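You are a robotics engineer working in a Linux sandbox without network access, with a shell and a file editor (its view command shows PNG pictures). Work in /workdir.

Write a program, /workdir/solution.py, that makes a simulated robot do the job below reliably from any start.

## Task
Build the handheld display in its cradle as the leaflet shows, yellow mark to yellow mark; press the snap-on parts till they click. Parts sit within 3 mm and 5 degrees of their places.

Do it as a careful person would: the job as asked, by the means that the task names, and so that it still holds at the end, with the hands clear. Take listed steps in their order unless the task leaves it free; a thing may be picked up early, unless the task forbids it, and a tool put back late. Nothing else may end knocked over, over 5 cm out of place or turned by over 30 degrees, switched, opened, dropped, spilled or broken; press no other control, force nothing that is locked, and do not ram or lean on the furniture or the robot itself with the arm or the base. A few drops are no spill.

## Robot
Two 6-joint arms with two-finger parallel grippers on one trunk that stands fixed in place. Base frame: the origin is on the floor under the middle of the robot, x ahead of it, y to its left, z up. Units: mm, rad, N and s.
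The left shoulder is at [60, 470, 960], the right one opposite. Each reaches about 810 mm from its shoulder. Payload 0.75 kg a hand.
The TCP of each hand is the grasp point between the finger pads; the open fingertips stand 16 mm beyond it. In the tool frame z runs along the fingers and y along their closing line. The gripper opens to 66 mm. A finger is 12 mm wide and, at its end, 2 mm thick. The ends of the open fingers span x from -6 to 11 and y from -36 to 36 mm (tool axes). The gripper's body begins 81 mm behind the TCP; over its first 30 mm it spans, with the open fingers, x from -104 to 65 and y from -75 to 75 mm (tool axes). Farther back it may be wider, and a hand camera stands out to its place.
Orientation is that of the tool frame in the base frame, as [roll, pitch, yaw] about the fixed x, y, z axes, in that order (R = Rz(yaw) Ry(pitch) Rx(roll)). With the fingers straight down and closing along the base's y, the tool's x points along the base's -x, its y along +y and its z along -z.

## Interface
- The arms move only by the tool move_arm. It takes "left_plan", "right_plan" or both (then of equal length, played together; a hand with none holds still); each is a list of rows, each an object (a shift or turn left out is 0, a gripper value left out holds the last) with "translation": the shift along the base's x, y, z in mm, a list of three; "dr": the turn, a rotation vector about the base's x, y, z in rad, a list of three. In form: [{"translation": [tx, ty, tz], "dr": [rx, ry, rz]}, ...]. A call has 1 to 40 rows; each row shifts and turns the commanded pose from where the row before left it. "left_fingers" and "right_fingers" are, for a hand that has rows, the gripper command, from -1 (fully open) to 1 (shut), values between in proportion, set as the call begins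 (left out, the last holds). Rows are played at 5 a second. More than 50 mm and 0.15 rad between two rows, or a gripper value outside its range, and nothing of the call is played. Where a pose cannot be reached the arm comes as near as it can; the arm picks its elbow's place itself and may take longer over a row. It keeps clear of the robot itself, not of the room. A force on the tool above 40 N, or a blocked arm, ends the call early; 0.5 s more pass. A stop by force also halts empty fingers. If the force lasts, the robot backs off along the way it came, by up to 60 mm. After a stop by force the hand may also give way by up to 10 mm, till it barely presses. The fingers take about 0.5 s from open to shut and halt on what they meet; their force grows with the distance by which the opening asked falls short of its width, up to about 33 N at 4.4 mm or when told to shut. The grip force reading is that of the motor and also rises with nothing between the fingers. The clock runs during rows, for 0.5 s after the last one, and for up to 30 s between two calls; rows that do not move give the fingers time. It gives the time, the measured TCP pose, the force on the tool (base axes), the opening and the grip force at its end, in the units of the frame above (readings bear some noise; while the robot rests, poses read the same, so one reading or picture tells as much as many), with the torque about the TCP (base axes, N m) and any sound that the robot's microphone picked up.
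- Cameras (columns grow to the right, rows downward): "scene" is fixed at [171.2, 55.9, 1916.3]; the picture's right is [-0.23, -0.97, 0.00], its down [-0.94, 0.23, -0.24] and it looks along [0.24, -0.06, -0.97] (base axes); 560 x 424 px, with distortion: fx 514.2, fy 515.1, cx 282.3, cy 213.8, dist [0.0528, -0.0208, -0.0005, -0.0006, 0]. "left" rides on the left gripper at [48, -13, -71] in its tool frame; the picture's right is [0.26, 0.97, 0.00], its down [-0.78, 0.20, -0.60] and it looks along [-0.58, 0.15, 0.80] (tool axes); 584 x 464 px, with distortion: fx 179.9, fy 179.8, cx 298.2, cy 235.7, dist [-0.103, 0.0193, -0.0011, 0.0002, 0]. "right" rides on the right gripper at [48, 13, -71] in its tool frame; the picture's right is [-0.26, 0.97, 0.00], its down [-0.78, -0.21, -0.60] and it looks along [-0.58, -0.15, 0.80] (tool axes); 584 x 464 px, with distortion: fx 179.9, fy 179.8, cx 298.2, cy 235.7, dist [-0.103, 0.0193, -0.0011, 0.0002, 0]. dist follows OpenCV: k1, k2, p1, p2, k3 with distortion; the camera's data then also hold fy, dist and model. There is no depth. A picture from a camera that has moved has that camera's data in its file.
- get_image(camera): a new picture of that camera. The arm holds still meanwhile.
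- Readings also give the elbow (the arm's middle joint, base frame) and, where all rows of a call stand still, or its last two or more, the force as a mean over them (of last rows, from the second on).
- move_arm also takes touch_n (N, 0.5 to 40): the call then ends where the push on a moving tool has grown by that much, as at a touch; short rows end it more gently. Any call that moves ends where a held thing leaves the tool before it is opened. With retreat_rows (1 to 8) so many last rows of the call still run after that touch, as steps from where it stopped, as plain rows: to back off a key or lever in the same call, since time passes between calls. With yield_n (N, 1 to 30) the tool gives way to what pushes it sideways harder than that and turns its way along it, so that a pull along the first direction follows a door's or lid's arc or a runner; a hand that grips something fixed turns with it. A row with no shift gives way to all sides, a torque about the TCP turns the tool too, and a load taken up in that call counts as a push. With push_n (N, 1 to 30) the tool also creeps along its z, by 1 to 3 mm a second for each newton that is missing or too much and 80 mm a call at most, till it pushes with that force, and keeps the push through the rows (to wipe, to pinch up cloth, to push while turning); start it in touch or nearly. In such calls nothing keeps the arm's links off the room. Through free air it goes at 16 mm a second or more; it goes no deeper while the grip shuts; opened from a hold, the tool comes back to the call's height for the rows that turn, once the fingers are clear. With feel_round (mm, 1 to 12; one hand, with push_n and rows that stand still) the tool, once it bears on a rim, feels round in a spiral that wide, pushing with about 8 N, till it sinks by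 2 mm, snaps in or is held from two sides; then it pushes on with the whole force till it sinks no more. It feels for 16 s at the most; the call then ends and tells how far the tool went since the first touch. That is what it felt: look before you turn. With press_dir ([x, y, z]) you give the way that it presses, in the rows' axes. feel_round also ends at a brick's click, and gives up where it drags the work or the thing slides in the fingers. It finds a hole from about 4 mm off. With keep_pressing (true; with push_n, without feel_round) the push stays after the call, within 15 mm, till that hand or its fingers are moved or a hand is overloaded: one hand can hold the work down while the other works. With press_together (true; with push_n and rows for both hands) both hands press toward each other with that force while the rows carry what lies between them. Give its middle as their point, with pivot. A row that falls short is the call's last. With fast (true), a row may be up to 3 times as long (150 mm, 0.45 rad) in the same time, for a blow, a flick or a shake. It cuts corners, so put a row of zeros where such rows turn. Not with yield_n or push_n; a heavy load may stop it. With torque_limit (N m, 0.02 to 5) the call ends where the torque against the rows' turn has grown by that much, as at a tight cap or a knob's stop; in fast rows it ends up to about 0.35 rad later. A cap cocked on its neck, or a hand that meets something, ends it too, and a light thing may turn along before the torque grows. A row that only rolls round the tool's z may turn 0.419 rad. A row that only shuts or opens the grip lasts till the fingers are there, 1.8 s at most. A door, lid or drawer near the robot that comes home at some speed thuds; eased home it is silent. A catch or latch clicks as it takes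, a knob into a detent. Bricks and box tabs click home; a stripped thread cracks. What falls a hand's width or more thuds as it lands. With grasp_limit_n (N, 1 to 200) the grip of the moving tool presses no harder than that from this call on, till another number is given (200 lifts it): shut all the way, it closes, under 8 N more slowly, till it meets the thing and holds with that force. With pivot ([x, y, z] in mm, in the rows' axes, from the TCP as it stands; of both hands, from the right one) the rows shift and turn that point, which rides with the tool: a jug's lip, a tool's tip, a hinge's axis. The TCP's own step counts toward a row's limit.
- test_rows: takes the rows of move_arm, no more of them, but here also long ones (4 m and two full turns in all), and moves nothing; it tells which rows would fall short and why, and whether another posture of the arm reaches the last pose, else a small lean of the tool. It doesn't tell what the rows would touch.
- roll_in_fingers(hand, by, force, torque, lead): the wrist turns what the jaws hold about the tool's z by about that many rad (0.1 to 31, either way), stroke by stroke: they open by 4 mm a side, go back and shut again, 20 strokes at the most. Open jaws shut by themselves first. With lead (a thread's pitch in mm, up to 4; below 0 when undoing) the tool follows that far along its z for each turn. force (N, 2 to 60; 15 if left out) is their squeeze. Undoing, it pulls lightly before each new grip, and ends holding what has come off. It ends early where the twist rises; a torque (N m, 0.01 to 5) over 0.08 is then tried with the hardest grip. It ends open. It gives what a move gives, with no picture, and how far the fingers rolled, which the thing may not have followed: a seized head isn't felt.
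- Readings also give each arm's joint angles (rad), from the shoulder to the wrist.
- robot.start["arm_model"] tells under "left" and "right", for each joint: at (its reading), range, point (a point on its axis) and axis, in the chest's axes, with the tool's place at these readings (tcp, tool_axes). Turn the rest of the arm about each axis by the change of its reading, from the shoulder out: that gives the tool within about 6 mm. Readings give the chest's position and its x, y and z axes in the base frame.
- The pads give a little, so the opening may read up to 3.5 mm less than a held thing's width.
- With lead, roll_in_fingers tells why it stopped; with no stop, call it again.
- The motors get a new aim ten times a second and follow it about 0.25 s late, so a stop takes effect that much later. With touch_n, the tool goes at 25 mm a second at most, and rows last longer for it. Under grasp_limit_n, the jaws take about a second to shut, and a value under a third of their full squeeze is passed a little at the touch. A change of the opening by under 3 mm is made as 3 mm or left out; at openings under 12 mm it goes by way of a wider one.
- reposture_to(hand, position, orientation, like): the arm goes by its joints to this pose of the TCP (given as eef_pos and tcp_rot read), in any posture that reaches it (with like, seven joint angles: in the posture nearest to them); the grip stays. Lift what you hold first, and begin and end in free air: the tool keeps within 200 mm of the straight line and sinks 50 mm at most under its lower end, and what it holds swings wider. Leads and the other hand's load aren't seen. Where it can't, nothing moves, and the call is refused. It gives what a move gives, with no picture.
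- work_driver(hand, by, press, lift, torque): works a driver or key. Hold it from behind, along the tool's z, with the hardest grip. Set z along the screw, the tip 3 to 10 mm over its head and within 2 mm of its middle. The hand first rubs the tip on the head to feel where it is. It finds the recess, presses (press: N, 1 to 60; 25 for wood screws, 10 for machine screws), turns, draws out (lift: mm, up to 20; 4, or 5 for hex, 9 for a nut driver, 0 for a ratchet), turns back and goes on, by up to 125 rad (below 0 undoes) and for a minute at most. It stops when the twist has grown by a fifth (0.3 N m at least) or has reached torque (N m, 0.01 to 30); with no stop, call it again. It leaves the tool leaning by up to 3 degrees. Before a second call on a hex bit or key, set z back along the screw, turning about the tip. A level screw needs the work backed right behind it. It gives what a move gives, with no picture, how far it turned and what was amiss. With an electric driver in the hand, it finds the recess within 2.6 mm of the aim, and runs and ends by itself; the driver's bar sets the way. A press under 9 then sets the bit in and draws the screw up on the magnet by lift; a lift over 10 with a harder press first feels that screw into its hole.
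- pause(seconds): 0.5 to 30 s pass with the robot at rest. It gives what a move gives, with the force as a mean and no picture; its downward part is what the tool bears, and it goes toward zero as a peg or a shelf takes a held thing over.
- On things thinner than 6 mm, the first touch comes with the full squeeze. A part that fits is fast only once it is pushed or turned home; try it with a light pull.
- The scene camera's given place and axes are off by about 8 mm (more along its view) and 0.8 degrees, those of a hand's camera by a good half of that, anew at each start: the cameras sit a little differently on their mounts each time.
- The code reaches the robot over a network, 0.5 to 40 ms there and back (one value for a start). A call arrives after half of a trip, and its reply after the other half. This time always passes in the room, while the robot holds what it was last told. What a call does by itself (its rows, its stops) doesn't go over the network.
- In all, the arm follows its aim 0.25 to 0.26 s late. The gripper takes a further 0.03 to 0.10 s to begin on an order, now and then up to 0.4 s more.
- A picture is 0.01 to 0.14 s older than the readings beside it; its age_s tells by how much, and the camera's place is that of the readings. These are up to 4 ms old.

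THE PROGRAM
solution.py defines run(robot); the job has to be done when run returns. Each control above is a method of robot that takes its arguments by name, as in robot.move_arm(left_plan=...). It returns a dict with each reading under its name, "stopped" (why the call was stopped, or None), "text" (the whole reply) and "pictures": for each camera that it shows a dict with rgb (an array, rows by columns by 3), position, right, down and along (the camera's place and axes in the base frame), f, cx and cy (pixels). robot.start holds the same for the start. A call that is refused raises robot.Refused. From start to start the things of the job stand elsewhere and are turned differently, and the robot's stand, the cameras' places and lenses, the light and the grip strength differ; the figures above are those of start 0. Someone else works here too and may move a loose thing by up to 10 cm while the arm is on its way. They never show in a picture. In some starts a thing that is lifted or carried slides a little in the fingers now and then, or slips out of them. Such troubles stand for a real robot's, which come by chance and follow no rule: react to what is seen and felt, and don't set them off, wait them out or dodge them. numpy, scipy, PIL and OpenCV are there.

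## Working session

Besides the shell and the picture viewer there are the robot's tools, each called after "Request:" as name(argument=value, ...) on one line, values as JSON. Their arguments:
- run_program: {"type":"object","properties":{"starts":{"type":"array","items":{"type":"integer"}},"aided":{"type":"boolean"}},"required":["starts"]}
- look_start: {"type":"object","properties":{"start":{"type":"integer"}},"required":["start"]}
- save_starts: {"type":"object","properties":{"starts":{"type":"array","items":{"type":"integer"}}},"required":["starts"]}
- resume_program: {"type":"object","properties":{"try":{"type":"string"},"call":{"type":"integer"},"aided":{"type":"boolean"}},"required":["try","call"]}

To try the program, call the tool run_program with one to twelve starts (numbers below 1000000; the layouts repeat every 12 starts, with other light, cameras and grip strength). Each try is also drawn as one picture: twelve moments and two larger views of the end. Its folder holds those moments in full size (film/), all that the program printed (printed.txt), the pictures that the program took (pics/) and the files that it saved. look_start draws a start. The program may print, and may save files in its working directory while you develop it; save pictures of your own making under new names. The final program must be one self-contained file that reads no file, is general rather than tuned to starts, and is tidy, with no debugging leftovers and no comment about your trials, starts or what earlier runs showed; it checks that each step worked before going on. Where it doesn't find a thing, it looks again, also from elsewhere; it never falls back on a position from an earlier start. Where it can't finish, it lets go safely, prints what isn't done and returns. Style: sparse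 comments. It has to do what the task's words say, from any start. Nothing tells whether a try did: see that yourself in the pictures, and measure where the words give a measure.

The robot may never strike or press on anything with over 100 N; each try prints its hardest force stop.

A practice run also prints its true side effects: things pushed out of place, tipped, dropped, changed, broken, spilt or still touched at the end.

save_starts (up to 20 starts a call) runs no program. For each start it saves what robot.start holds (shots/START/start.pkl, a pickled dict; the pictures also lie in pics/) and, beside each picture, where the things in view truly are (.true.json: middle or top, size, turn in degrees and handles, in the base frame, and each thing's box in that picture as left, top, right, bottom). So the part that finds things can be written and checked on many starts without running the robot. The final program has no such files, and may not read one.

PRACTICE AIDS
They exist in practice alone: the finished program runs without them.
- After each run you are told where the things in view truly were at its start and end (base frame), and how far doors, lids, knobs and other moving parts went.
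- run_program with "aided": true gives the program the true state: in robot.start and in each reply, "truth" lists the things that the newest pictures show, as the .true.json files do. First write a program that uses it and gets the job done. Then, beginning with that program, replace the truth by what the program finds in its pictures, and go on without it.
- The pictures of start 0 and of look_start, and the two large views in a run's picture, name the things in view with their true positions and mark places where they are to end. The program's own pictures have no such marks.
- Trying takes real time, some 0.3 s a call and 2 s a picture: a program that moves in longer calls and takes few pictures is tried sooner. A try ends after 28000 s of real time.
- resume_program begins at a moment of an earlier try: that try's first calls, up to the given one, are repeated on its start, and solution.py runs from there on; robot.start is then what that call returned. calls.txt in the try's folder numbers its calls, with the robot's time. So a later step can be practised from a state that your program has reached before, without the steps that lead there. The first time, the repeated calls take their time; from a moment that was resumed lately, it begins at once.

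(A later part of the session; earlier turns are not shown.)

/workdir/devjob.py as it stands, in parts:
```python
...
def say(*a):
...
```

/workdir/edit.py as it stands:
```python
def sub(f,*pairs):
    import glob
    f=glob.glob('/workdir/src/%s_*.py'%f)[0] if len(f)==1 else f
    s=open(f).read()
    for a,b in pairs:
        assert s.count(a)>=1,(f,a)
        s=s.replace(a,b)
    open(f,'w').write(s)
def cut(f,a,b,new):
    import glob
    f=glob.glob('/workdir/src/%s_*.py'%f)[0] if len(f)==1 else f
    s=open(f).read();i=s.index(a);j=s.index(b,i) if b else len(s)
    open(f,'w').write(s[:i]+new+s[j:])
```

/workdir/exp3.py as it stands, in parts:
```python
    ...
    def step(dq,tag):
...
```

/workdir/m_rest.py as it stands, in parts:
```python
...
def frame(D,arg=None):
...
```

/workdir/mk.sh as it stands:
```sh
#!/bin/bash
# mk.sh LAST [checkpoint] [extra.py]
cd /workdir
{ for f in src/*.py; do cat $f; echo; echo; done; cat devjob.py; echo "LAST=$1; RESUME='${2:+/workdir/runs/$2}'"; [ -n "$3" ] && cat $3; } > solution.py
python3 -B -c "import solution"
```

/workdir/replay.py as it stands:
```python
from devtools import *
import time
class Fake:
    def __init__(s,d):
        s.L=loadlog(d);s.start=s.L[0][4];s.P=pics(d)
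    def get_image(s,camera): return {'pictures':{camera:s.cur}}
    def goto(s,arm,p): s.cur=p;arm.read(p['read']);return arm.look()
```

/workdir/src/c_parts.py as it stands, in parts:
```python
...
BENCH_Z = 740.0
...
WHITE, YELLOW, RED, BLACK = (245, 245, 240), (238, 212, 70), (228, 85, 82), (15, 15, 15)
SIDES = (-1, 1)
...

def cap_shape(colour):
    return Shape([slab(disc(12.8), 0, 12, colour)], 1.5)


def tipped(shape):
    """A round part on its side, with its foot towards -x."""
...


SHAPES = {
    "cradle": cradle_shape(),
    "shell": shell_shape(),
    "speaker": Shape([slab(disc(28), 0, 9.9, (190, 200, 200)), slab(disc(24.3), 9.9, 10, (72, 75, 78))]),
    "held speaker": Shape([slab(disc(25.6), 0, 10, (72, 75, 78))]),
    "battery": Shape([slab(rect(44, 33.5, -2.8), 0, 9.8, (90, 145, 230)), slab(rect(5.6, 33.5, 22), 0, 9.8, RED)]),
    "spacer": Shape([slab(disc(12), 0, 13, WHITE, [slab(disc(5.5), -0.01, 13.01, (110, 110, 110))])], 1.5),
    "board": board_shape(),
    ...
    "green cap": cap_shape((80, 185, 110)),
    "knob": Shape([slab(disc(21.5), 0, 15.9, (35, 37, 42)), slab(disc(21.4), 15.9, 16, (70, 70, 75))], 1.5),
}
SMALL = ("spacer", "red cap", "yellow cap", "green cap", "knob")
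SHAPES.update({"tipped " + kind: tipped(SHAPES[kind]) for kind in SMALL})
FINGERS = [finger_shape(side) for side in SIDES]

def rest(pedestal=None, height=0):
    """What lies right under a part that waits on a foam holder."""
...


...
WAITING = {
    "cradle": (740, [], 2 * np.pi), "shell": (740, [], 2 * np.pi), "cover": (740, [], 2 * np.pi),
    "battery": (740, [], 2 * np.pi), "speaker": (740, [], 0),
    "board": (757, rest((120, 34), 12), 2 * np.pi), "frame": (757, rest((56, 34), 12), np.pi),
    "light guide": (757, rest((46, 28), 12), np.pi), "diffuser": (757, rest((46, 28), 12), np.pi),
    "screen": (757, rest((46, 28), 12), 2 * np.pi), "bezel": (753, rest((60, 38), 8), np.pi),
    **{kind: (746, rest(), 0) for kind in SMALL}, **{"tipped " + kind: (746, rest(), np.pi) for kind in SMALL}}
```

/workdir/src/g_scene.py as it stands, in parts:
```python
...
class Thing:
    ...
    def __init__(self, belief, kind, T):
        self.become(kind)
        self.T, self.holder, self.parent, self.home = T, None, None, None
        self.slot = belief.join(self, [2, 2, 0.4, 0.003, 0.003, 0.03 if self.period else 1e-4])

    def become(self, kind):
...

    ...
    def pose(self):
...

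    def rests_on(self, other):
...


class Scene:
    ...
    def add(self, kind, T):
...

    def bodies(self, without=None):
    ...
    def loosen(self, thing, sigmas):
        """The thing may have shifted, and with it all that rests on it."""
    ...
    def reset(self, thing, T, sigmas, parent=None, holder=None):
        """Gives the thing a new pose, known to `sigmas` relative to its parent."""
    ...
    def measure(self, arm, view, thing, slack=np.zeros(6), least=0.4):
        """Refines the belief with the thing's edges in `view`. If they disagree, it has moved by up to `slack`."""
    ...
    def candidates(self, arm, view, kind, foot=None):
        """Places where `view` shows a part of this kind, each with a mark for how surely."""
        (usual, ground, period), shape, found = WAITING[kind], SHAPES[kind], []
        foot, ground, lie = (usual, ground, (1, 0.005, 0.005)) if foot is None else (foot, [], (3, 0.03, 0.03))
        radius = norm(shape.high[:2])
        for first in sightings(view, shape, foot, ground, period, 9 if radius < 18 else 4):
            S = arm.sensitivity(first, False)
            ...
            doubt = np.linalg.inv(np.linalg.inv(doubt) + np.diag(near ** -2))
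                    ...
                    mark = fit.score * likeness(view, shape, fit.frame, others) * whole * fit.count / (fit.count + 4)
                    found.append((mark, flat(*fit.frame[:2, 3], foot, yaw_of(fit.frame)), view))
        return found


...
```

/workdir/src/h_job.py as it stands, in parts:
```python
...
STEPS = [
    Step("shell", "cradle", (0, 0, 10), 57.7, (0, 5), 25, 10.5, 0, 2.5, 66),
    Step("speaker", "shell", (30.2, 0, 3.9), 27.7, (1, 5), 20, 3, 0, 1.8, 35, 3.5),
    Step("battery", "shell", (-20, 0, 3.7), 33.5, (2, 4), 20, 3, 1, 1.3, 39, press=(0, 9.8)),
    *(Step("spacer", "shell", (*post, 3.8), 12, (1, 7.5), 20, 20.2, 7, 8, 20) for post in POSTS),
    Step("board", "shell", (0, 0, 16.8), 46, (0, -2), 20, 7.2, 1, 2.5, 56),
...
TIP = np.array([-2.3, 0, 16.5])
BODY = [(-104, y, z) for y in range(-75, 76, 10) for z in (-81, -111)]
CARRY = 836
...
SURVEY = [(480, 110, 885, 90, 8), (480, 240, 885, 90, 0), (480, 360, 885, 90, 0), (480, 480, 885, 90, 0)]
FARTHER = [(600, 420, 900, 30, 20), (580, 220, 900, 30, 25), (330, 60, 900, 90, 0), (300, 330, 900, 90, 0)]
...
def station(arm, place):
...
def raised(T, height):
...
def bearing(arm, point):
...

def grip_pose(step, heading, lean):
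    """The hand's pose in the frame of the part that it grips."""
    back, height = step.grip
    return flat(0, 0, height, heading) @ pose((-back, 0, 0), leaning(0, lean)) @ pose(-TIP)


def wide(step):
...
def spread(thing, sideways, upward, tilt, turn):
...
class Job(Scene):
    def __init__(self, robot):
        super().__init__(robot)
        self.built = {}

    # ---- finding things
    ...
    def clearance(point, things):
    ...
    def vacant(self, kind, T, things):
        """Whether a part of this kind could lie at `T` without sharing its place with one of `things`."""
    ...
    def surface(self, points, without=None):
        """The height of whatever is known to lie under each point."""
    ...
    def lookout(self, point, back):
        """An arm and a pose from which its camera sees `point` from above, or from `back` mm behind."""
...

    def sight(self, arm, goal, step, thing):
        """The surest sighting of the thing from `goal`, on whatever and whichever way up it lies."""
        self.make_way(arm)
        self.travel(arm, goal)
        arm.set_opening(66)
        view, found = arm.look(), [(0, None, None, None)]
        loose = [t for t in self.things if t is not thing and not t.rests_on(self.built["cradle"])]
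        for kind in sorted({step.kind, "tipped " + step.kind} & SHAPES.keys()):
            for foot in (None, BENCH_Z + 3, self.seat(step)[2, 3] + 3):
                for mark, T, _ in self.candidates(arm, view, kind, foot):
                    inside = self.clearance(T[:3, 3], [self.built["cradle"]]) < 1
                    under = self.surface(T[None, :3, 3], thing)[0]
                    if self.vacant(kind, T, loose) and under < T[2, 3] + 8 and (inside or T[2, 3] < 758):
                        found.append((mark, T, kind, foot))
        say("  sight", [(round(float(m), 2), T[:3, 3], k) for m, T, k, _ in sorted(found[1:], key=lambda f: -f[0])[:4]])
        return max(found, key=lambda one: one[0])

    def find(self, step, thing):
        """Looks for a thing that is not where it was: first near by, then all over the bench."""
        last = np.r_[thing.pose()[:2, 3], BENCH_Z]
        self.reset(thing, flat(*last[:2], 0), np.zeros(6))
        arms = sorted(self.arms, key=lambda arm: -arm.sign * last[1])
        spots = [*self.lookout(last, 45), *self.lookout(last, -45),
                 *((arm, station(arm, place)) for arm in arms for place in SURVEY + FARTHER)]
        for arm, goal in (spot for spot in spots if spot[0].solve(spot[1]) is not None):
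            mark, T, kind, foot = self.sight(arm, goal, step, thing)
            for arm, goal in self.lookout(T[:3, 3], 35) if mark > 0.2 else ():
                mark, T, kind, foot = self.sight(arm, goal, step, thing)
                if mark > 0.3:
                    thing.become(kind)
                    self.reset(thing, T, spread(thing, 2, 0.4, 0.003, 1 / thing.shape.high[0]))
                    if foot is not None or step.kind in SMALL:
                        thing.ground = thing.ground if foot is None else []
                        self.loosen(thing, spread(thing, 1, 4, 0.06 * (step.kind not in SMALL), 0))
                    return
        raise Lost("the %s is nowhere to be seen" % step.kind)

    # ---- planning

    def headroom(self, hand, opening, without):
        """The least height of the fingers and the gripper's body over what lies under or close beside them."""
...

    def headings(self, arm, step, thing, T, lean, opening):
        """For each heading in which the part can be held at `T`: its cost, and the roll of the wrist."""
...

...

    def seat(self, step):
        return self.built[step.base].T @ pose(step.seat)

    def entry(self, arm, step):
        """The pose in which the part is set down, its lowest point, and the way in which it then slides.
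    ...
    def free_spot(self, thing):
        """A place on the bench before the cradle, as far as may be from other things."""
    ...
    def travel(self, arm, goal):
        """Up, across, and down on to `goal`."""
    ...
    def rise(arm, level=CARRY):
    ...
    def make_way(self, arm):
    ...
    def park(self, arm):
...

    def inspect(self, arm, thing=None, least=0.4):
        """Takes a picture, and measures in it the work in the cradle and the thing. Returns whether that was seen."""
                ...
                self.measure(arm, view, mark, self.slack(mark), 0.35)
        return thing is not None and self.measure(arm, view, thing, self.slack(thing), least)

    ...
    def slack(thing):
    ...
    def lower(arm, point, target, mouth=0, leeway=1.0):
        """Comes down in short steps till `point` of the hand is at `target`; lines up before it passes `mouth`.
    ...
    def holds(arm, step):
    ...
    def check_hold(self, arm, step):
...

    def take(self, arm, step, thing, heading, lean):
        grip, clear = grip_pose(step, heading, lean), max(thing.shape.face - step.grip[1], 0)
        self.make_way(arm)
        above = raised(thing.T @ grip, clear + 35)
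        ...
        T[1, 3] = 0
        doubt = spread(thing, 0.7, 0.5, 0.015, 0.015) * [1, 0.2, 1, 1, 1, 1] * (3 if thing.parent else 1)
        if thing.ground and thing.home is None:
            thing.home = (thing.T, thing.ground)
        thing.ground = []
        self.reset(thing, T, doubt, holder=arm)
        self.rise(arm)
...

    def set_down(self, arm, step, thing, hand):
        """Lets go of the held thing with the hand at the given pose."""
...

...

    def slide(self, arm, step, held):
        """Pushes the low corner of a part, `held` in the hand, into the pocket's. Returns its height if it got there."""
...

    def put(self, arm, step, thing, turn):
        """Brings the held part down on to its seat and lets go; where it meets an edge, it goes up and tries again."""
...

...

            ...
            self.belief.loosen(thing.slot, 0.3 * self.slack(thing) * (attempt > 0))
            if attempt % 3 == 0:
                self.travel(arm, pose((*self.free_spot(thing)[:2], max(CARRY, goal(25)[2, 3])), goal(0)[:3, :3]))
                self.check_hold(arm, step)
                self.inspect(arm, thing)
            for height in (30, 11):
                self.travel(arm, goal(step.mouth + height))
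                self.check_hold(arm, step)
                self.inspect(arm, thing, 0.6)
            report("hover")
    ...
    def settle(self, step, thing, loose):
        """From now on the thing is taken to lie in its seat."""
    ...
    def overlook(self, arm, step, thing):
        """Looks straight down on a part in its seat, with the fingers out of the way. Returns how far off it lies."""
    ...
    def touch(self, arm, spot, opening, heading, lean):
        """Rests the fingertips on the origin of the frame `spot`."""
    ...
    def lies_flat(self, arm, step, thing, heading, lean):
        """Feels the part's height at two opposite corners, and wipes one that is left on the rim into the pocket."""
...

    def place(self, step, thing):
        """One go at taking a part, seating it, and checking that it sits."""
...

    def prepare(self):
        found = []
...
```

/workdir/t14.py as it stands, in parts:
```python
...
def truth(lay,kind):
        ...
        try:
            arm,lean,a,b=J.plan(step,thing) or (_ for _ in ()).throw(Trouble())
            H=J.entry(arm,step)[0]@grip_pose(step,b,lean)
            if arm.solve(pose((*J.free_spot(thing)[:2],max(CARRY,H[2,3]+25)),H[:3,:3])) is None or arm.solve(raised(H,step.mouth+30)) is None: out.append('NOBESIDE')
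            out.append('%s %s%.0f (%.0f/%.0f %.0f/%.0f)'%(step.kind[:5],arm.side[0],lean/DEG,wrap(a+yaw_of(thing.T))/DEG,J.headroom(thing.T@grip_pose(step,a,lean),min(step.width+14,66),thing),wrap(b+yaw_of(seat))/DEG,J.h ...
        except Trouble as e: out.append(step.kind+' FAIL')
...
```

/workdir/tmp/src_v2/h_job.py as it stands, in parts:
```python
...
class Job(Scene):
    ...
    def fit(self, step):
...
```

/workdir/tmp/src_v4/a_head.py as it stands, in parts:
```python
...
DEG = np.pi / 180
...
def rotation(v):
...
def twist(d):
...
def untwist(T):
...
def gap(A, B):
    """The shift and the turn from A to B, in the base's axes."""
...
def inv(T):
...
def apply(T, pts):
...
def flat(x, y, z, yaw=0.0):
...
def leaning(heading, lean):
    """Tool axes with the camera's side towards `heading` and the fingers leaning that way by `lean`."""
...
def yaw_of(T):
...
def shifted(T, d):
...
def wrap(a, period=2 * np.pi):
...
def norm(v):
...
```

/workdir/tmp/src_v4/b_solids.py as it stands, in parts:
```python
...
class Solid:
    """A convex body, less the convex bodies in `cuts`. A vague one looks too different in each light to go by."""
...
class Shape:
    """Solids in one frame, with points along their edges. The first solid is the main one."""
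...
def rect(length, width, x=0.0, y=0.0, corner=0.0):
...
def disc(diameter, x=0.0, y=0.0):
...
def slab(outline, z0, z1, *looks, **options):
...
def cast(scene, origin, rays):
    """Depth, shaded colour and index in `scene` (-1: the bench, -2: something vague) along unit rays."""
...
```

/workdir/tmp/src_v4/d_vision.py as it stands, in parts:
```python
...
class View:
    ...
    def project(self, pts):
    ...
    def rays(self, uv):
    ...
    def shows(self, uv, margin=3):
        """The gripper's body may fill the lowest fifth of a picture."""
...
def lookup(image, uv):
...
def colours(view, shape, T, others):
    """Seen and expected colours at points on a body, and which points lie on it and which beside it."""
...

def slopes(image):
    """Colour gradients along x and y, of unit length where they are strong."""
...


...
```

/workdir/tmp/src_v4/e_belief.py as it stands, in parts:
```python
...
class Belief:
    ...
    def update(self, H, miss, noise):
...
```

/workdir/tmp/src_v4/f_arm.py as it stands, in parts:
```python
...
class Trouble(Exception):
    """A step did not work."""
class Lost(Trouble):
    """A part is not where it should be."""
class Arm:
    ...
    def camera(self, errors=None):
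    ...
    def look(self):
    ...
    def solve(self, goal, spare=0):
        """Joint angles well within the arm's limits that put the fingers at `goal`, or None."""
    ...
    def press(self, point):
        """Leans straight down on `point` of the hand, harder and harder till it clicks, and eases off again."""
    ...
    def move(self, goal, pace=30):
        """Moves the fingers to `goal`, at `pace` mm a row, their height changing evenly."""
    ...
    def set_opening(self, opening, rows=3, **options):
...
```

View /workdir/tmp/a.png

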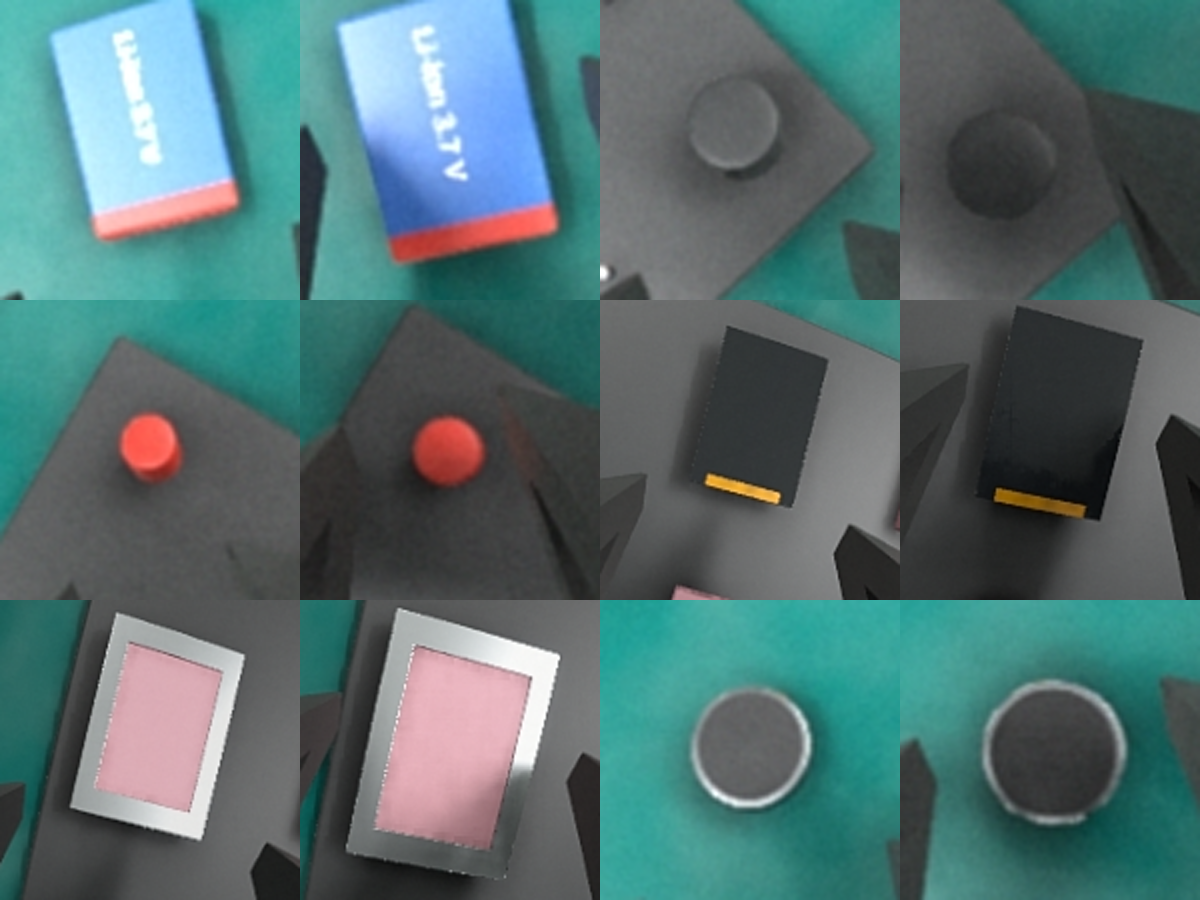

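```bash
cd /workdir && grep -h " end " runs/02[5-7]*/say.txt | head -20; python3 - <<'EOF'
from edit import *
cut('c','def cap_shape','SHAPES = {','''def bore(colour):
    return [slab(disc(5.4), -0.01, 6, np.multiply(colour, 0.55), edges=False)]


def cap_shape(colour):
    return Shape([slab(disc(12.8), 0, 12, colour, bore(colour))], 1.5)


def rolled(shape, angle):
    """The shape as it lies after rolling about its y axis. At a right angle its foot is towards -x."""
    def moved(solid):
        return Solid(apply(T, solid.pts), solid.colour, [moved(cut) for cut in solid.cuts], solid.has_edges)

    T = twist(np.array([0, 0, 0, 0, angle, 0]))
    corners = apply(T, shape.corners)
    T[:3, 3] = -(corners[:, 0].min() + corners[:, 0].max()) / 2, 0, -corners[:, 2].min()
    return Shape([moved(solid) for solid in shape.solids], 1.5, shape.glossy)


''')
sub('c',('''    "battery": Shape([slab(rect(44, 33.5, -2.8), 0, 9.8, (90, 145, 230)), slab(rect(5.6, 33.5, 22), 0, 9.8, RED)]),
''','''    "battery": Shape([slab(rect(44, 33.5, -2.8), 0, 9.8, (90, 145, 230)), slab(rect(5.6, 33.5, 22), 0, 9.8, RED),
                      slab(rect(34, 4.5, -3), 9.8, 9.82, (140, 175, 235), edges=False)]),
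'''),('''slab(disc(21.5), 0, 15.9, (35, 37, 42)), slab''','''slab(disc(21.5), 0, 15.9, (35, 37, 42), bore((35, 37, 42))), slab'''),
('''SHAPES.update({"tipped " + kind: tipped(SHAPES[kind]) for kind in SMALL})
''','''TIPPED = {"tipped " + kind: rolled(SHAPES[kind], np.pi / 2) for kind in (*SMALL, "speaker", "battery")}
FLIPPED = {"flipped " + kind: rolled(SHAPES[kind], np.pi) for kind in (*SMALL[1:], "speaker", "battery", "screen", "bezel")}
SHAPES.update(TIPPED | FLIPPED)
'''),
('''    **{kind: (746, rest(), 0) for kind in SMALL}, **{"tipped " + kind: (746, rest(), np.pi) for kind in SMALL}}
''','''    **{kind: (746, rest(), 0) for kind in SMALL}, **{kind: (743, [], np.pi) for kind in TIPPED}}
WAITING.update({kind: (743, [], WAITING[kind.removeprefix("flipped ")][2]) for kind in FLIPPED})
'''))
sub('d',('''def slopes(image):''','''def mismatch(view, bodies, others):
    """For bodies that fill about the same space: how far each is from the colours in the picture."""
    uv = view.project(apply(bodies[0][1], bodies[0][0].corners))
    uv = np.stack(np.meshgrid(*np.linspace(uv.min(0), uv.max(0), 60).T), -1).reshape(-1, 2)
    drawn = [cast([body, *others], view.T[:3, 3], view.rays(uv)) for body in bodies]
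    on = view.shows(uv) & np.all([owner == 0 for _, _, owner in drawn], 0)
    on = cv2.erode(on.reshape(60, 60).astype(np.uint8), np.ones((7, 7)), borderValue=0).ravel() > 0
    seen, misses = lookup(view.rgb, uv)[on], []
    for _, expected, _ in drawn:
        expected = cv2.GaussianBlur(expected.reshape(60, 60, 3), (0, 0), 1.2).reshape(-1, 3)[on]
        gain = np.clip((seen * expected).sum(0) / ((expected ** 2).sum(0) + 1), 0.5, 2.2)
        misses.append(np.abs(seen - gain * expected).sum() / (on.sum() + 1))
    return np.array(misses)


def slopes(image):'''))
cut('g','        foot, ground, lie =','        radius = norm','''        stray, askew = foot is not None, 0.1 if shape.high[0] > 20 else 0.03
        foot, ground, lie = (foot, [], (3, askew, askew)) if stray else (usual, ground, (1, 0.005, 0.005))
''')
sub('g',('''found.append((mark, flat(*fit.frame[:2, 3], foot, yaw_of(fit.frame)), view))''',
'''level = flat(*fit.frame[:2, 3], foot, yaw_of(fit.frame))
                    found.append((mark, fit.frame if stray and askew > 0.05 else level, view))'''))

sub('h',('''BODY = [(-104, y, z) for y in range(-75, 76, 10) for z in (-81, -111)]''',
'''BODY = [(x, y, z) for y in range(-75, 76, 15) for x, z in ((-106, -79), (-106, -111), (69, -79), (69, -54))]'''),
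('''def grip_pose(step, heading, lean):
    """The hand's pose in the frame of the part that it grips."""
    back, height = step.grip
    return flat(0, 0, height, heading) @ pose((-back, 0, 0), leaning(0, lean)) @ pose(-TIP)
''','''def grip_pose(step, heading, lean, skew=0):
    """The hand's pose in the frame of the part that it grips."""
    back, height = step.grip
    over = flat(0, 0, height - abs(skew) * step.width / 2, heading)
    return over @ pose((-back, 0, 0), rotation((skew, 0, 0)) @ leaning(0, lean)) @ pose(-TIP)
'''))
cut('h','    def sight(self','    # ---- planning','''    def sight(self, arm, goal, step, thing):
        """The surest sighting of the thing from `goal`, on whatever and whichever way up it lies."""
        self.make_way(arm)
        self.travel(arm, goal)
        arm.set_opening(66)
        view, found, cradle = arm.look(), [(0, None, None, None, None)], self.built["cradle"]
        apart = [t for t in self.things if t is not thing and (t.kind == step.kind or not t.rests_on(cradle))]
        for kind in sorted({step.kind, "tipped " + step.kind, "flipped " + step.kind} & SHAPES.keys()):
            rim = [(*point, 0) for point in rect(*1.2 * SHAPES[kind].high[:2])]
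            for foot in [None] * (kind == step.kind) + [BENCH_Z + 3, self.seat(step)[2, 3] + 3]:
                for mark, T, _ in self.candidates(arm, view, kind, foot):
                    inside = self.clearance(T[:3, 3], [cradle]) < 1
                    under = np.median(self.surface(apply(T, rim), thing))
                    if self.vacant(kind, T, apart) and under < T[2, 3] + 8 and (inside or T[2, 3] < 760):
                        found.append((mark, T, kind, foot, view))
        say("  sight", [(round(float(m), 2), T[:3, 3], k) for m, T, k, *_ in sorted(found[1:], key=lambda f: -f[0])[:4]])
        return max(found, key=lambda one: one[0])

    def tell_apart(self, view, thing, kinds):
        """Settles which of `kinds` the thing is, and which way round, by its colours."""
        ways = list(product(kinds, [thing.T, thing.T @ flat(0, 0, 0, np.pi)][:1 + bool(thing.period)]))
        misses = mismatch(view, [(SHAPES[kind], T) for kind, T in ways], [*self.bodies(thing), *view.fingers])
        say("  tell apart", [(k, round(yaw_of(T) / DEG)) for k, T in ways], misses)
        kind, thing.T = ways[(misses * [1.03 if kind in FLIPPED else 1 for kind, _ in ways]).argmin()]
        if kind != thing.kind:
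            thing.become(kind)

    def find(self, step, thing):
        """Looks for a thing that is not where it was: first near by, then all over the bench."""
        last = np.r_[thing.pose()[:2, 3], BENCH_Z]
        self.reset(thing, flat(*last[:2], 0), np.zeros(6))
        arms = sorted(self.arms, key=lambda arm: -arm.sign * last[1])
        spots = [*self.lookout(last, 45), *self.lookout(last, -45),
                 *((arm, station(arm, place)) for arm in arms for place in SURVEY + FARTHER)]
        for arm, goal in (spot for spot in spots if spot[0].solve(spot[1]) is not None):
            mark, T, *_ = self.sight(arm, goal, step, thing)
            for arm, goal in self.lookout(T[:3, 3], 25) if mark > 0.2 else ():
                mark, T, kind, foot, view = self.sight(arm, goal, step, thing)
                if mark > 0.3:
                    thing.become(kind)
                    self.reset(thing, T, spread(thing, 2, 0.4, 0.003, 1 / thing.shape.high[0]))
                    if "flipped " + step.kind in FLIPPED and kind not in TIPPED:
                        self.tell_apart(view, thing, (step.kind, "flipped " + step.kind))
                    if foot is not None or step.kind in SMALL or thing.kind != step.kind:
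                        thing.ground = thing.ground if foot is None and thing.kind == step.kind else []
                        self.loosen(thing, spread(thing, 1, 4, 0.08 * (thing.shape.high[0] > 20), 0))
                    self.inspect(arm, thing)
                    return
        raise Lost("the %s is nowhere to be seen" % step.kind)

''')
cut('h','    def headings(self','    def seat(self','''    def cramp(self, hand, opening, thing):
        """A cost for the hand's nearness to other things; fingertips may brush the bench."""
        hand = raised(hand, max(0, BENCH_Z + 3 - apply(hand, TIP)[2]))
        return 2 * np.clip(3 - self.headroom(hand, opening, thing), 0, 6)

    def ease(self, arm, hand, opening, thing):
        """What it costs to work with the hand at this pose, and the roll of the wrist; None if it is out of reach."""
        inwards = -arm.sign * wrap(np.arctan2(hand[0, 1], -hand[1, 1]) - bearing(arm, hand[:3, 3])) / DEG
        q = arm.solve(hand, 5) if -100 < inwards < 120 else None
        if q is not None and arm.solve(raised(hand, 60), 5) is not None:
            return abs(inwards - 30) / 40 + 0.7 * (inwards < 8) + self.cramp(hand, opening, thing), q[5]

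    def plan(self, step, thing):
        """The arm, the lean, the skew, and the headings in the part's frame for taking it and for setting it down."""
        def ways(T, opening):
            tried = {heading: self.ease(arm, T @ grip_pose(step, heading, lean, skew), opening, thing)
                     for heading in np.arange(0, 360, 180 if thing.period else 15) * DEG}
            return {heading: way for heading, way in tried.items() if way}

        options = []
        # At a lean of 30 degrees the camera looks straight down on the fingertips. A skew reaches a little farther.
        slants = [(abs(lean - 31) / 4 + abs(skew), lean * DEG, skew * DEG)
                  for lean in range(9, 43, 3) for skew in (0, -3, 3, -6, 6, -9, 9)[:7 if thing.period else 1]]
        for (cost, lean, skew), arm in product(sorted(slants), self.arms):
            if any(option[0] < cost + 1 for option in options) or arm.sign * thing.T[1, 3] < -150:
                continue
            takes = ways(thing.T, wide(step))
            puts = ways(self.entry(arm, step)[0], step.spread) if takes else {}
            options += [(takes[a][0] + puts[b][0] + cost + 0.3 * abs(takes[a][1] - puts[b][1]), arm, lean, skew, a, b)
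                        for a, b in product(takes, puts) if a == b or thing.period <= np.pi]
        return min(options, key=lambda option: option[0])[1:] if options else None

''')
sub('h',('''    def inspect(self, arm, thing=None, least=0.4):''','''    def inspect(self, arm, thing=None, least=0.4, loose=True):'''),
('''self.measure(arm, view, thing, self.slack(thing), least)''','''self.measure(arm, view, thing, loose * self.slack(thing), least)'''),
('''    def take(self, arm, step, thing, heading, lean):
        grip, clear = grip_pose(step, heading, lean), max(thing.shape.face - step.grip[1], 0)
''','''    def take(self, arm, step, thing, heading, lean, skew=0):
        grip = grip_pose(step, heading, lean, skew)
        clear = max(thing.shape.face - step.grip[1], 0) + abs(skew) * step.width
'''),
('''        doubt = spread(thing, 0.7, 0.5, 0.015, 0.015) * [1, 0.2, 1, 1, 1, 1] * (3 if thing.parent else 1)
''','''        doubt = spread(thing, 0.7, 0.5, 0.015, 0.015) * [1, 0.2, 1, 1, 1, 1] * (3 if thing.parent else 1)
        doubt[3] += abs(skew) / 2
'''),
('''            if attempt % 3 == 0:
                self.travel(arm, pose((*self.free_spot(thing)[:2], max(CARRY, goal(25)[2, 3])), goal(0)[:3, :3]))
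                self.check_hold(arm, step)
                self.inspect(arm, thing)
''','''            # Only against the bare bench does a slide in the fingers show for sure.
            self.travel(arm, pose((*self.free_spot(thing)[:2], max(CARRY, goal(25)[2, 3])), goal(0)[:3, :3]))
            self.check_hold(arm, step)
            self.inspect(arm, thing)
'''),
('''self.inspect(arm, thing, 0.6)''','''self.inspect(arm, thing, 0.6, loose=False)'''))
cut('h','    def set_down(self','    def slide(self','''    def resting_places(self, arm, step, thing, rolls):
        """Batches of ways to lay the held thing down, the most wanted first: its holder, then the bare bench.

        Each way is a cost, the hand's pose and what lies under the thing.
        """
        level, upright = thing.T[:3, :3].T, thing.kind == step.kind
        if upright and thing.home:
            turns = np.arange(0, 360, 180 if thing.period == np.pi else 360 if thing.period else 15) * DEG
            yield [(0, thing.home[0] @ flat(0, 0, 0, turn) @ inv(thing.T), thing.home[1]) for turn in turns]
        for roll in rolls:
            ways = []
            for turn in np.arange(24) * 15 * DEG:
                T = pose((0, 0, 0), rotation((0, 0, yaw_of(self.seat(step)) + turn)) @ rotation(-roll * level[:, 1]) @ level)
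                lowest = np.vstack([apply(T @ thing.T, thing.shape.corners), apply(T, FINGERS[0].pts)])[:, 2].min()
                askew = abs(wrap(turn, thing.period if upright else np.pi)) if thing.period or roll else 0
                ways.append((3 * askew, shifted(T, self.free_spot(thing) - (*(T @ thing.T)[:2, 3], lowest)), []))
            yield ways

    def put_down(self, arm, step, thing, rolls=(0,)):
        """Lays the held thing down where it is easy to take again, rolled by the first of `rolls` that can be done."""
        for ways in self.resting_places(arm, step, thing, rolls):
            ways = [(cost + norm(gap(hand, arm.hand())[3:]), hand, ground) for cost, hand, ground in ways
                    if arm.solve(hand) is not None and arm.solve(raised(hand, 90)) is not None
                    and self.headroom(raised(hand, 2), wide(step), thing) > 0]
            if ways:
                break
        else:
            raise Trouble("there is no place to put the %s" % step.kind)
        _, hand, ground = min(ways, key=lambda way: way[0])
        say("  put down", hand[:3, 3], hand[:3, 2])
        if len(rolls) > 1:
            self.rise(arm, CARRY + 40)
            arm.move(raised(hand, 90))
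        self.travel(arm, raised(hand, 16))
        self.lower(arm, TIP, apply(hand, TIP))
        arm.set_opening(wide(step), rows=5)
        self.reset(thing, thing.pose(), spread(thing, 2, 1, 0.02, 0.03))
        thing.ground = ground
        self.rise(arm)

''')
cut('h','    def place(self','    def prepare','''    def bring(self, step, thing, plan):
        arm, lean, skew, taking, putting = plan
        say(step.kind, arm.side, np.array([lean, skew, taking, putting]) / DEG)
        if thing.period <= np.pi:
            turn = taking - putting * bool(thing.period)
            thing.T, taking = thing.T @ flat(0, 0, 0, turn), taking - turn
        self.take(arm, step, thing, taking, lean, skew)
        arm.clicked = False
        self.put(arm, step, thing, putting - taking)

    def finish(self, step, thing, plan):
        """Sees to it that a part which lies in its seat is home, and checks that."""
        arm, lean, _, _, heading = plan
        self.settle(step, thing, not arm.clicked)
        if step.tilt:
            sits = self.lies_flat(arm, step, thing, heading, lean)
            self.settle(step, thing, not sits)
            self.overlook(arm, step, thing)
        elif step.press:
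            for _ in range(2):
                if not arm.clicked:
                    self.overlook(arm, step, thing)
                    self.touch(arm, thing.T @ pose((0, 0, step.press[1])), step.press[0], heading, lean)
                    arm.press(TIP)
                    self.settle(step, thing, not arm.clicked)
            sits = arm.clicked
            if self.overlook(arm, step, thing) == np.inf and not sits:
                raise Lost("the %s is not in its place" % step.kind)
        else:
            off = self.overlook(arm, step, thing)
            if off == np.inf:
                raise Lost("the %s is not in its place" % step.kind)
            sits = off < 2.2
        if not sits:
            raise Trouble("the %s does not sit right" % step.kind)
        self.built[step.kind] = thing

    # ---- parts that have strayed

    def look_at_ends(self, thing):
        """Tells the foot of a tipped part from its top. Returns whether a camera could get a view of either."""
        for side, arm, lean in product(SIDES, self.arms, (10, 25)):
            heading = yaw_of(thing.T) + np.pi * (side > 0)
            goal = flat(*thing.T[:2, 3], thing.T[2, 3] + 70, heading) @ pose((-140, 0, 0), leaning(0, lean * DEG))
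            if arm.solve(raised(goal, 40)) is not None and arm.solve(goal) is not None and self.headroom(goal, 66, thing) > 12:
                self.make_way(arm)
                self.travel(arm, goal)
                arm.set_opening(66)
                view = arm.look()
                if self.measure(arm, view, thing, self.slack(thing)):
                    view.T = arm.camera()
                    self.tell_apart(view, thing, [thing.kind])
                    return True
        return False

    def retrieve(self, step, thing):
        """Takes a part by any grip and lays it down in the open, rolled towards upright if the grip allows."""
        if thing.kind in FLIPPED or thing.kind == "tipped spacer":
            rolling = (0, 180) if thing.period else range(0, 360, 15)
        else:
            rolling = (180,) if thing.kind in TIPPED and self.look_at_ends(thing) else ()
        size, ways = thing.shape.high, []
        height = step.grip[1] if thing.kind == step.kind else max(thing.shape.face / 2 - 3.5, 0.5)
        for heading in range(0, 360, 90 if thing.period else 15):
            length, width = size[:2] if heading % 180 == 0 or not thing.period else size[1::-1]
            for back in (3, 0.45 * length, -0.45 * length)[:3 if length > 20 else 1] if width < 30 else ():
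                held = step._replace(width=2 * width, grip=(back, height))
                for arm, lean in product(self.arms, (12, 24, 32, 38)):
                    way = self.ease(arm, thing.T @ grip_pose(held, heading * DEG, lean * DEG), wide(held), thing)
                    if way:
                        useful = heading in rolling and lean > 20
                        cost = way[0] + abs(lean - (38 if useful else 31)) / 6 + abs(back) / 20 + 4 * (not useful)
                        ways.append((cost + self.chance.uniform(0, thing.tries), arm, held, heading * DEG, lean * DEG, useful))
        if not ways:
            raise Trouble("no grip on the %s is within reach" % thing.kind)
        cost, arm, held, heading, lean, useful = min(ways, key=lambda way: way[0])
        say("retrieve", thing.kind, arm.side, round(cost, 1), held.grip, heading / DEG, lean / DEG, useful)
        if not thing.period:
            thing.T, heading = thing.T @ flat(0, 0, 0, heading), 0
        self.take(arm, held, thing, heading, lean)
        most = 124 if thing.kind in FLIPPED else 88
        self.put_down(arm, held, thing, np.r_[most:55:-4, 0] * DEG if useful else (0,))

    def recover(self, step, thing):
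        """Lays down what is still held and draws the hands back."""
        arm = thing.holder
        if arm and self.holds(arm, step):
            self.put_down(arm, step, thing)
        for arm in self.arms:
            if arm.opening > 2 and arm.reply[arm.side + "_grip_force"] > 2:
                arm.set_opening(arm.opening + 10, rows=5)
            self.rise(arm)

    def attempt(self, step, thing, lost):
        """One go at fitting a part. Returns False if the part could only be laid ready."""
        if lost:
            self.find(step, thing)
        plan = self.plan(step, thing) if thing.kind == step.kind else None
        if plan:
            arm, lean, skew, heading, _ = plan
            off = untwist(inv(self.seat(step)) @ thing.T)
            askew = abs(wrap(off[5], thing.period)) * thing.shape.high[0] if thing.period else 0
            if lost and norm(off[:2]) + askew < 2 and abs(off[2]) < 4:
                self.make_way(arm)
                self.travel(arm, raised(self.seat(step) @ grip_pose(step, plan[4], lean), 60))
                arm.clicked = False
            elif not lost or self.cramp(thing.T @ grip_pose(step, heading, lean, skew), wide(step), thing) < 7:
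                self.bring(step, thing, plan)
            else:
                plan = None
        self.finish(step, thing, plan) if plan else self.retrieve(step, thing)
        return bool(plan)

    def install(self, step):
        thing = next((t for t in self.things if t.kind == step.kind and not t.parent), None)
        lost = thing is None
        thing = thing or self.add(step.kind, flat(*self.seat(step)[:2, 3], 0))
        for _ in range(12):
            try:
                if self.attempt(step, thing, lost):
                    return
                lost = True
            except Trouble as trouble:
                print(trouble)
                say("TROUBLE", trouble)
                lost, thing.tries = isinstance(trouble, Lost) or thing.T[2, 3] == 0, thing.tries + 1
                if thing.tries > 7:
                    break
                try:
                    self.recover(step, thing)
                except Trouble:
                    lost = True
        raise Trouble("the %s could not be fitted" % step.kind)

''')
sub('h',('''        self.built = {}
''','''        self.built, self.chance = {}, np.random.default_rng(0)
'''))
sub('g',('''self.T, self.holder, self.parent, self.home = T, None, None, None''','''self.T, self.holder, self.parent, self.home, self.tries = T, None, None, None, 0'''))
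EOF
python3 - <<'EOF'
import os;os.chdir('/workdir')
from edit import *
sub('t14.py',('arm,lean,a,b=J.plan','arm,lean,skew,a,b=J.plan'),("arm.side[0],lean/DEG,","arm.side[0]+('SKEW%d '%round(skew/DEG) if skew else ''),lean/DEG,"))
EOF
./mk.sh 18; time python3 t14.py 4 8 9 | cut -c1-900
```

```text
99   end -1 65.81494 116.90234 [325.7  50.9]
109   end 1 460.15723 487.74805 [269.7  47.9]
94   end 1 316.21875 333.11377 [329.8  42.8]
106   end 1 299.72363 301.5703 [261.7  46.5]
117   end 1 226.3711 244.78369 [270.   29.4]
910   end 1 94.14258 96.95068 [325.3  37.3]
914   end 1 98.15625 90.46631 [328.8  43.6]
918   end 1 88.99902 95.555664 [328.4  41. ]
922   end 1 87.881836 86.20508 [328.1  36.5]
926   end 1 100.395996 99.38623 [328.6  35.7]
4 5s shell r30 (104/5 90/6); speak r30 (44/5 75/3); batte r30 (65/4 90/2); space r30 (45/14 75/3); space r30 (45/14 60/3); space r30 (45/14 75/3); space r30 (45/14 75/4); board l30 (-86/15 -90/3); frame l30 (-88/24 -90/14); light l30 (-91/16 -90/12); diffu l30 (-88/15 -90/13); scree l30 (-85/16 -90/15); bezel l30 (-88/14 -90/16); cover r30 (90/8 90/24); red c r30 (45/11 60/5); yello r30 (45/11 15/7); green r30 (45/11 15/7); knob r30 (45/13 75/9)
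8 5s shell r30 (69/5 90/6); speak r30 (38/5 75/3); batte r30 (116/4 90/2); space r30 (45/14 75/3); space r30 (45/14 60/3); space r30 (45/14 75/3); space r30 (45/14 75/4); board l30 (-94/15 -90/3); frame l30 (-96/24 -90/14); light l30 (-99/16 -90/12); diffu l30 (-96/15 -90/13); scree l30 (-93/16 -90/15); bezel lSKEW3 30 (-96/14 -90/16); cover r30 (69/8 90/24); red c r30 (45/11 60/5); yello r30 (45/11 15/7); green r30 (45/11 15/7); knob r30 (45/13 75/9)
9 5s shell r30 (99/5 90/6); speak r30 (33/5 75/3); batte r30 (96/4 90/2); space r30 (60/14 75/3); space r30 (45/14 60/3); space r30 (45/14 75/3); space r30 (45/14 75/4); board l30 (-74/15 -90/3); frame l30 (-76/24 -90/14); light l30 (-79/16 -90/12); diffu l30 (-76/15 -90/13); scree l30 (-73/16 -90/15); bezel l30 (-76/14 -90/16); cover r30 (100/8 90/24); red c r36 (45/5 60/3); yello r30 (45/11 15/7); green r30 (45/11 15/7); knob r30 (45/13 75/9)
real	0m14.988s
user	0m15.141s
sys	0m0.044s
```

```bash
cd /workdir && python3 - <<'EOF'
from edit import *
sub('h',('''        thing.ground = []
        self.reset(thing, T, doubt, holder=arm)''','''        thing.ground, thing.held_as = [], step
        self.reset(thing, T, doubt, holder=arm)'''),('''        if arm and self.holds(arm, step):
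            self.put_down(arm, step, thing)''','''        if arm and self.holds(arm, thing.held_as):
            self.put_down(arm, thing.held_as, thing)'''),('def recover(self, step, thing):','def recover(self, thing):'),('self.recover(step, thing)','self.recover(thing)'))
sub('g',('''self.T, self.holder, self.parent, self.home, self.tries = T, None, None, None, 0''','''self.T, self.holder, self.held_as, self.parent, self.home, self.tries = T, None, None, None, None, 0'''))
EOF
cat > exp16.py <<'EOF'
class Done(Exception): pass
KEY={'knob':'wheel','red cap':'red key','yellow cap':'yellow key','green cap':'green key'}
def tr(kind): return [t for t in truth(KEY.get(kind,kind))]
def main(job,first):
    odd=job.things[0].T[0,3]*0+int([t for t in job.things if t.kind=='shell'][0].T[0,3]>380)
    for s in STEPS:
        if s.kind in('shell','board','frame'):
            t=copy(job.built['cradle']);t.T=job.seat(s);job.built[s.kind]=t
    class B(dict):
        def __contains__(s,k): return k=='cradle'
    job.built=B(job.built)
    for kind in (('speaker','red cap','screen','bezel','diffuser'),('battery','knob','green cap','spacer','board'))[odd]:
        step=[s for s in STEPS if s.kind==kind][0];state={'n':0}
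        def put(arm,step,thing,turn):
            state['n']+=1
            if state['n']>1:
                job.put_down(arm,step,thing)
                if not thing.home:
                    pass
                raise Done
            spot=job.free_spot(thing);out=bearing(arm,spot)
            job.rise(arm,CARRY+40)
            if kind in('diffuser','board'): arm.move(pose((*spot[:2],790),leaning(out-arm.sign*.5,.5)))
            else:
                arm.move(pose((*spot[:2],880),leaning(out-arm.sign*.5+np.pi,-95*DEG)));arm.move(raised(arm.hand(),-50))
            arm.set_opening(66,rows=6);say('DROPPED',kind,tr(kind));job.rise(arm,880);arm.move(station(arm,SURVEY[0]))
            thing.holder=None;thing.T=flat(*spot)
            raise Lost('harness')
        job.put=put
        try: job.install(step)
        except Done: say('RESULT ok',kind,tr(kind))
        except Trouble as e: say('RESULT FAIL',kind,tr(kind))
        th=[t for t in job.things if t.kind.endswith(kind)][0]
        if not th.home and th.kind==kind:
            try:
                arm,lean,skew,a,b=job.plan(step,th);job.take(arm,step,th,a,lean,skew)
                h=shifted(job.built['cradle'].T,(0,(-20 if kind=='speaker' else 0),9))@inv(th.T)
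                h=pose(h[:3,3]*0+(500,-10,775),arm.hand()[:3,:3]);job.travel(arm,h);job.lower(arm,TIP,apply(h,TIP)-(0,0,10));arm.set_opening(wide(step));job.reset(th,th.pose(),spread(th,2,1,.02,.03));job.rise(arm)
            except Exception as e: say('aside',e)
    for arm in job.arms: job.park(arm)
EOF
./mk.sh 18 "" exp16.py
```

```text
(no output)
```

Request:
run_program(starts=[128,129], aided=true)

```text
start 128: the program crashed; ended at 186 s after 46 calls; force stops 0; side effects: none; picture: runs/032_start128/film.png
truly, at the start (base frame, mm): back shell middle [326.0, -147.0, 752.0], turned -111.0 degrees; round speaker middle [508.0, -358.0, 745.0], turned -127.0 degrees; circuit board middle [470.0, 315.0, 771.0], turned -94.0 degrees; light guide middle [559.0, 347.0, 758.0], turned -99.0 degrees; diffuser middle [549.0, 256.0, 757.0], turned -96.0 degrees; black screen middle [539.0, 165.0, 758.0], turned -93.0 degrees; battery middle [341.0, -297.0, 745.0], turned -64.0 degrees; backlight frame middle [454.0, 171.0, 763.0], turned -96.0 degrees; steel bezel middle [633.0, 247.0, 756.0], turned -96.0 degrees; front cover middle [489.0, -227.0, 751.0], turned -111.0 degrees; black wheel cap middle [674.0, -381.0, 754.0], turned -90.0 degrees; tare key middle [409.0, -852.0, 791.0], slid to -0.0 (shut 0.0, open 2.0); bench scale middle [335.0, -910.0, 778.0], turned 90.0 degrees; finished display module middle [650.0, -897.0, 969.0], turned -99.0 degrees; finished display module middle [646.0, -1013.0, 968.0], turned 82.0 degrees; finished display module middle [713.0, -905.0, 969.0], turned -100.0 degrees
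truly, at the end (base frame, mm): back shell middle [326.0, -147.0, 752.0], turned -111.0 degrees; circuit board middle [470.0, 315.0, 771.0], turned -94.0 degrees; light guide middle [559.0, 347.0, 758.0], turned -99.0 degrees; diffuser middle [549.0, 256.0, 757.0], turned -96.0 degrees; black screen middle [539.0, 165.0, 758.0], turned -93.0 degrees; battery middle [341.0, -297.0, 745.0], turned -64.0 degrees; backlight frame middle [454.0, 171.0, 763.0], turned -96.0 degrees; steel bezel middle [633.0, 247.0, 756.0], turned -96.0 degrees; front cover middle [489.0, -227.0, 751.0], turned -111.0 degrees; black wheel cap middle [674.0, -381.0, 754.0], turned -90.0 degrees; tare key middle [409.0, -852.0, 791.0], slid to -0.0 (shut 0.0, open 2.0); panel holder middle [549.0, 256.0, 748.0], turned -96.0 degrees; peg holder middle [649.0, -303.0, 745.0], turned -90.0 degrees; bench scale middle [335.0, -910.0, 778.0], turned 90.0 degrees
truly, parts that move: tare key slides from 0 (shut) to 2 (open) mm: -0 at the start, -0 to -0 on the way, -0 at the end
Traceback (most recent call last):
  File "solution.py", line 1818, in run
    main(job,first)
    ~~~~^^^^^^^^^^^
  File "solution.py", line 1838, in main
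    for kind in (('speaker','red cap','screen','bezel','diffuser'),('battery','knob','green cap','spacer','board'))[odd]:
                ~~~~~~~~~~~~~~~~~~~~~~~~~~~~~~~~~~~~~~~~~~~~~~~~~~~~~~~~~~~~~~~~~~~~~~~~~~~~~~~~~~~~~~~~~~~~~~~~~~~^^^^^
TypeError: tuple indices must be integers or slices, not numpy.float64

start 129: the program crashed; ended at 188 s after 46 calls; force stops 0; side effects: none; picture: runs/032_start129/film.png
truly, at the start (base frame, mm): back shell middle [425.0, -260.0, 752.0], turned -81.0 degrees; round speaker middle [477.0, -400.0, 745.0], turned -72.0 degrees; white spacer middle [657.0, -175.0, 752.0], turned -105.0 degrees; white spacer middle [644.0, -225.0, 752.0], turned -105.0 degrees; white spacer middle [630.0, -276.0, 752.0], turned -105.0 degrees; white spacer middle [617.0, -326.0, 752.0], turned -105.0 degrees; circuit board middle [390.0, 362.0, 771.0], turned -74.0 degrees; light guide middle [463.0, 423.0, 758.0], turned -79.0 degrees; diffuser middle [485.0, 334.0, 757.0], turned -76.0 degrees; black screen middle [506.0, 244.0, 758.0], turned -73.0 degrees; battery middle [399.0, -431.0, 745.0], turned -84.0 degrees; backlight frame middle [425.0, 221.0, 763.0], turned -76.0 degrees; steel bezel middle [567.0, 354.0, 756.0], turned -76.0 degrees; front cover middle [525.0, -249.0, 751.0], turned -80.0 degrees; red key cap middle [705.0, -188.0, 752.0], turned -105.0 degrees; yellow key cap middle [692.0, -238.0, 752.0], turned -105.0 degrees
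truly, at the end (base frame, mm): back shell middle [425.0, -260.0, 752.0], turned -81.0 degrees; round speaker middle [477.0, -400.0, 745.0], turned -72.0 degrees; white spacer middle [657.0, -175.0, 752.0], turned -105.0 degrees; circuit board middle [390.0, 362.0, 771.0], turned -74.0 degrees; light guide middle [463.0, 423.0, 758.0], turned -79.0 degrees; diffuser middle [485.0, 334.0, 757.0], turned -76.0 degrees; black screen middle [506.0, 244.0, 758.0], turned -73.0 degrees; battery middle [399.0, -431.0, 745.0], turned -84.0 degrees; backlight frame middle [425.0, 221.0, 763.0], turned -76.0 degrees; steel bezel middle [567.0, 354.0, 756.0], turned -76.0 degrees; front cover middle [525.0, -249.0, 751.0], turned -80.0 degrees; red key cap middle [705.0, -188.0, 752.0], turned -105.0 degrees; panel holder middle [485.0, 334.0, 748.0], turned -76.0 degrees; tare key middle [409.0, -852.0, 791.0], slid to -0.0 (shut 0.0, open 2.0); bench scale middle [335.0, -910.0, 778.0], turned 90.0 degrees; peg holder middle [661.0, -257.0, 745.0], turned -105.0 degrees
truly, parts that move: tare key slides from 0 (shut) to 2 (open) mm: -0 at the start, -0 to -0 on the way, -0 at the end
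Traceback (most recent call last):
  File "solution.py", line 1818, in run
    main(job,first)
    ~~~~^^^^^^^^^^^
  File "solution.py", line 1838, in main
    for kind in (('speaker','red cap','screen','bezel','diffuser'),('battery','knob','green cap','spacer','board'))[odd]:
                ~~~~~~~~~~~~~~~~~~~~~~~~~~~~~~~~~~~~~~~~~~~~~~~~~~~~~~~~~~~~~~~~~~~~~~~~~~~~~~~~~~~~~~~~~~~~~~~~~~~^^^^^
TypeError: tuple indices must be integers or slices, not numpy.float64
```

```bash
cd /workdir && sed -i 's/odd=job.things\[0\].T\[0,3\]\*0+int/odd=int/' exp16.py && ./mk.sh 18 "" exp16.py && (python3 -m pyflakes solution.py 2>/dev/null | head; true)
```

```text
(no output)
```

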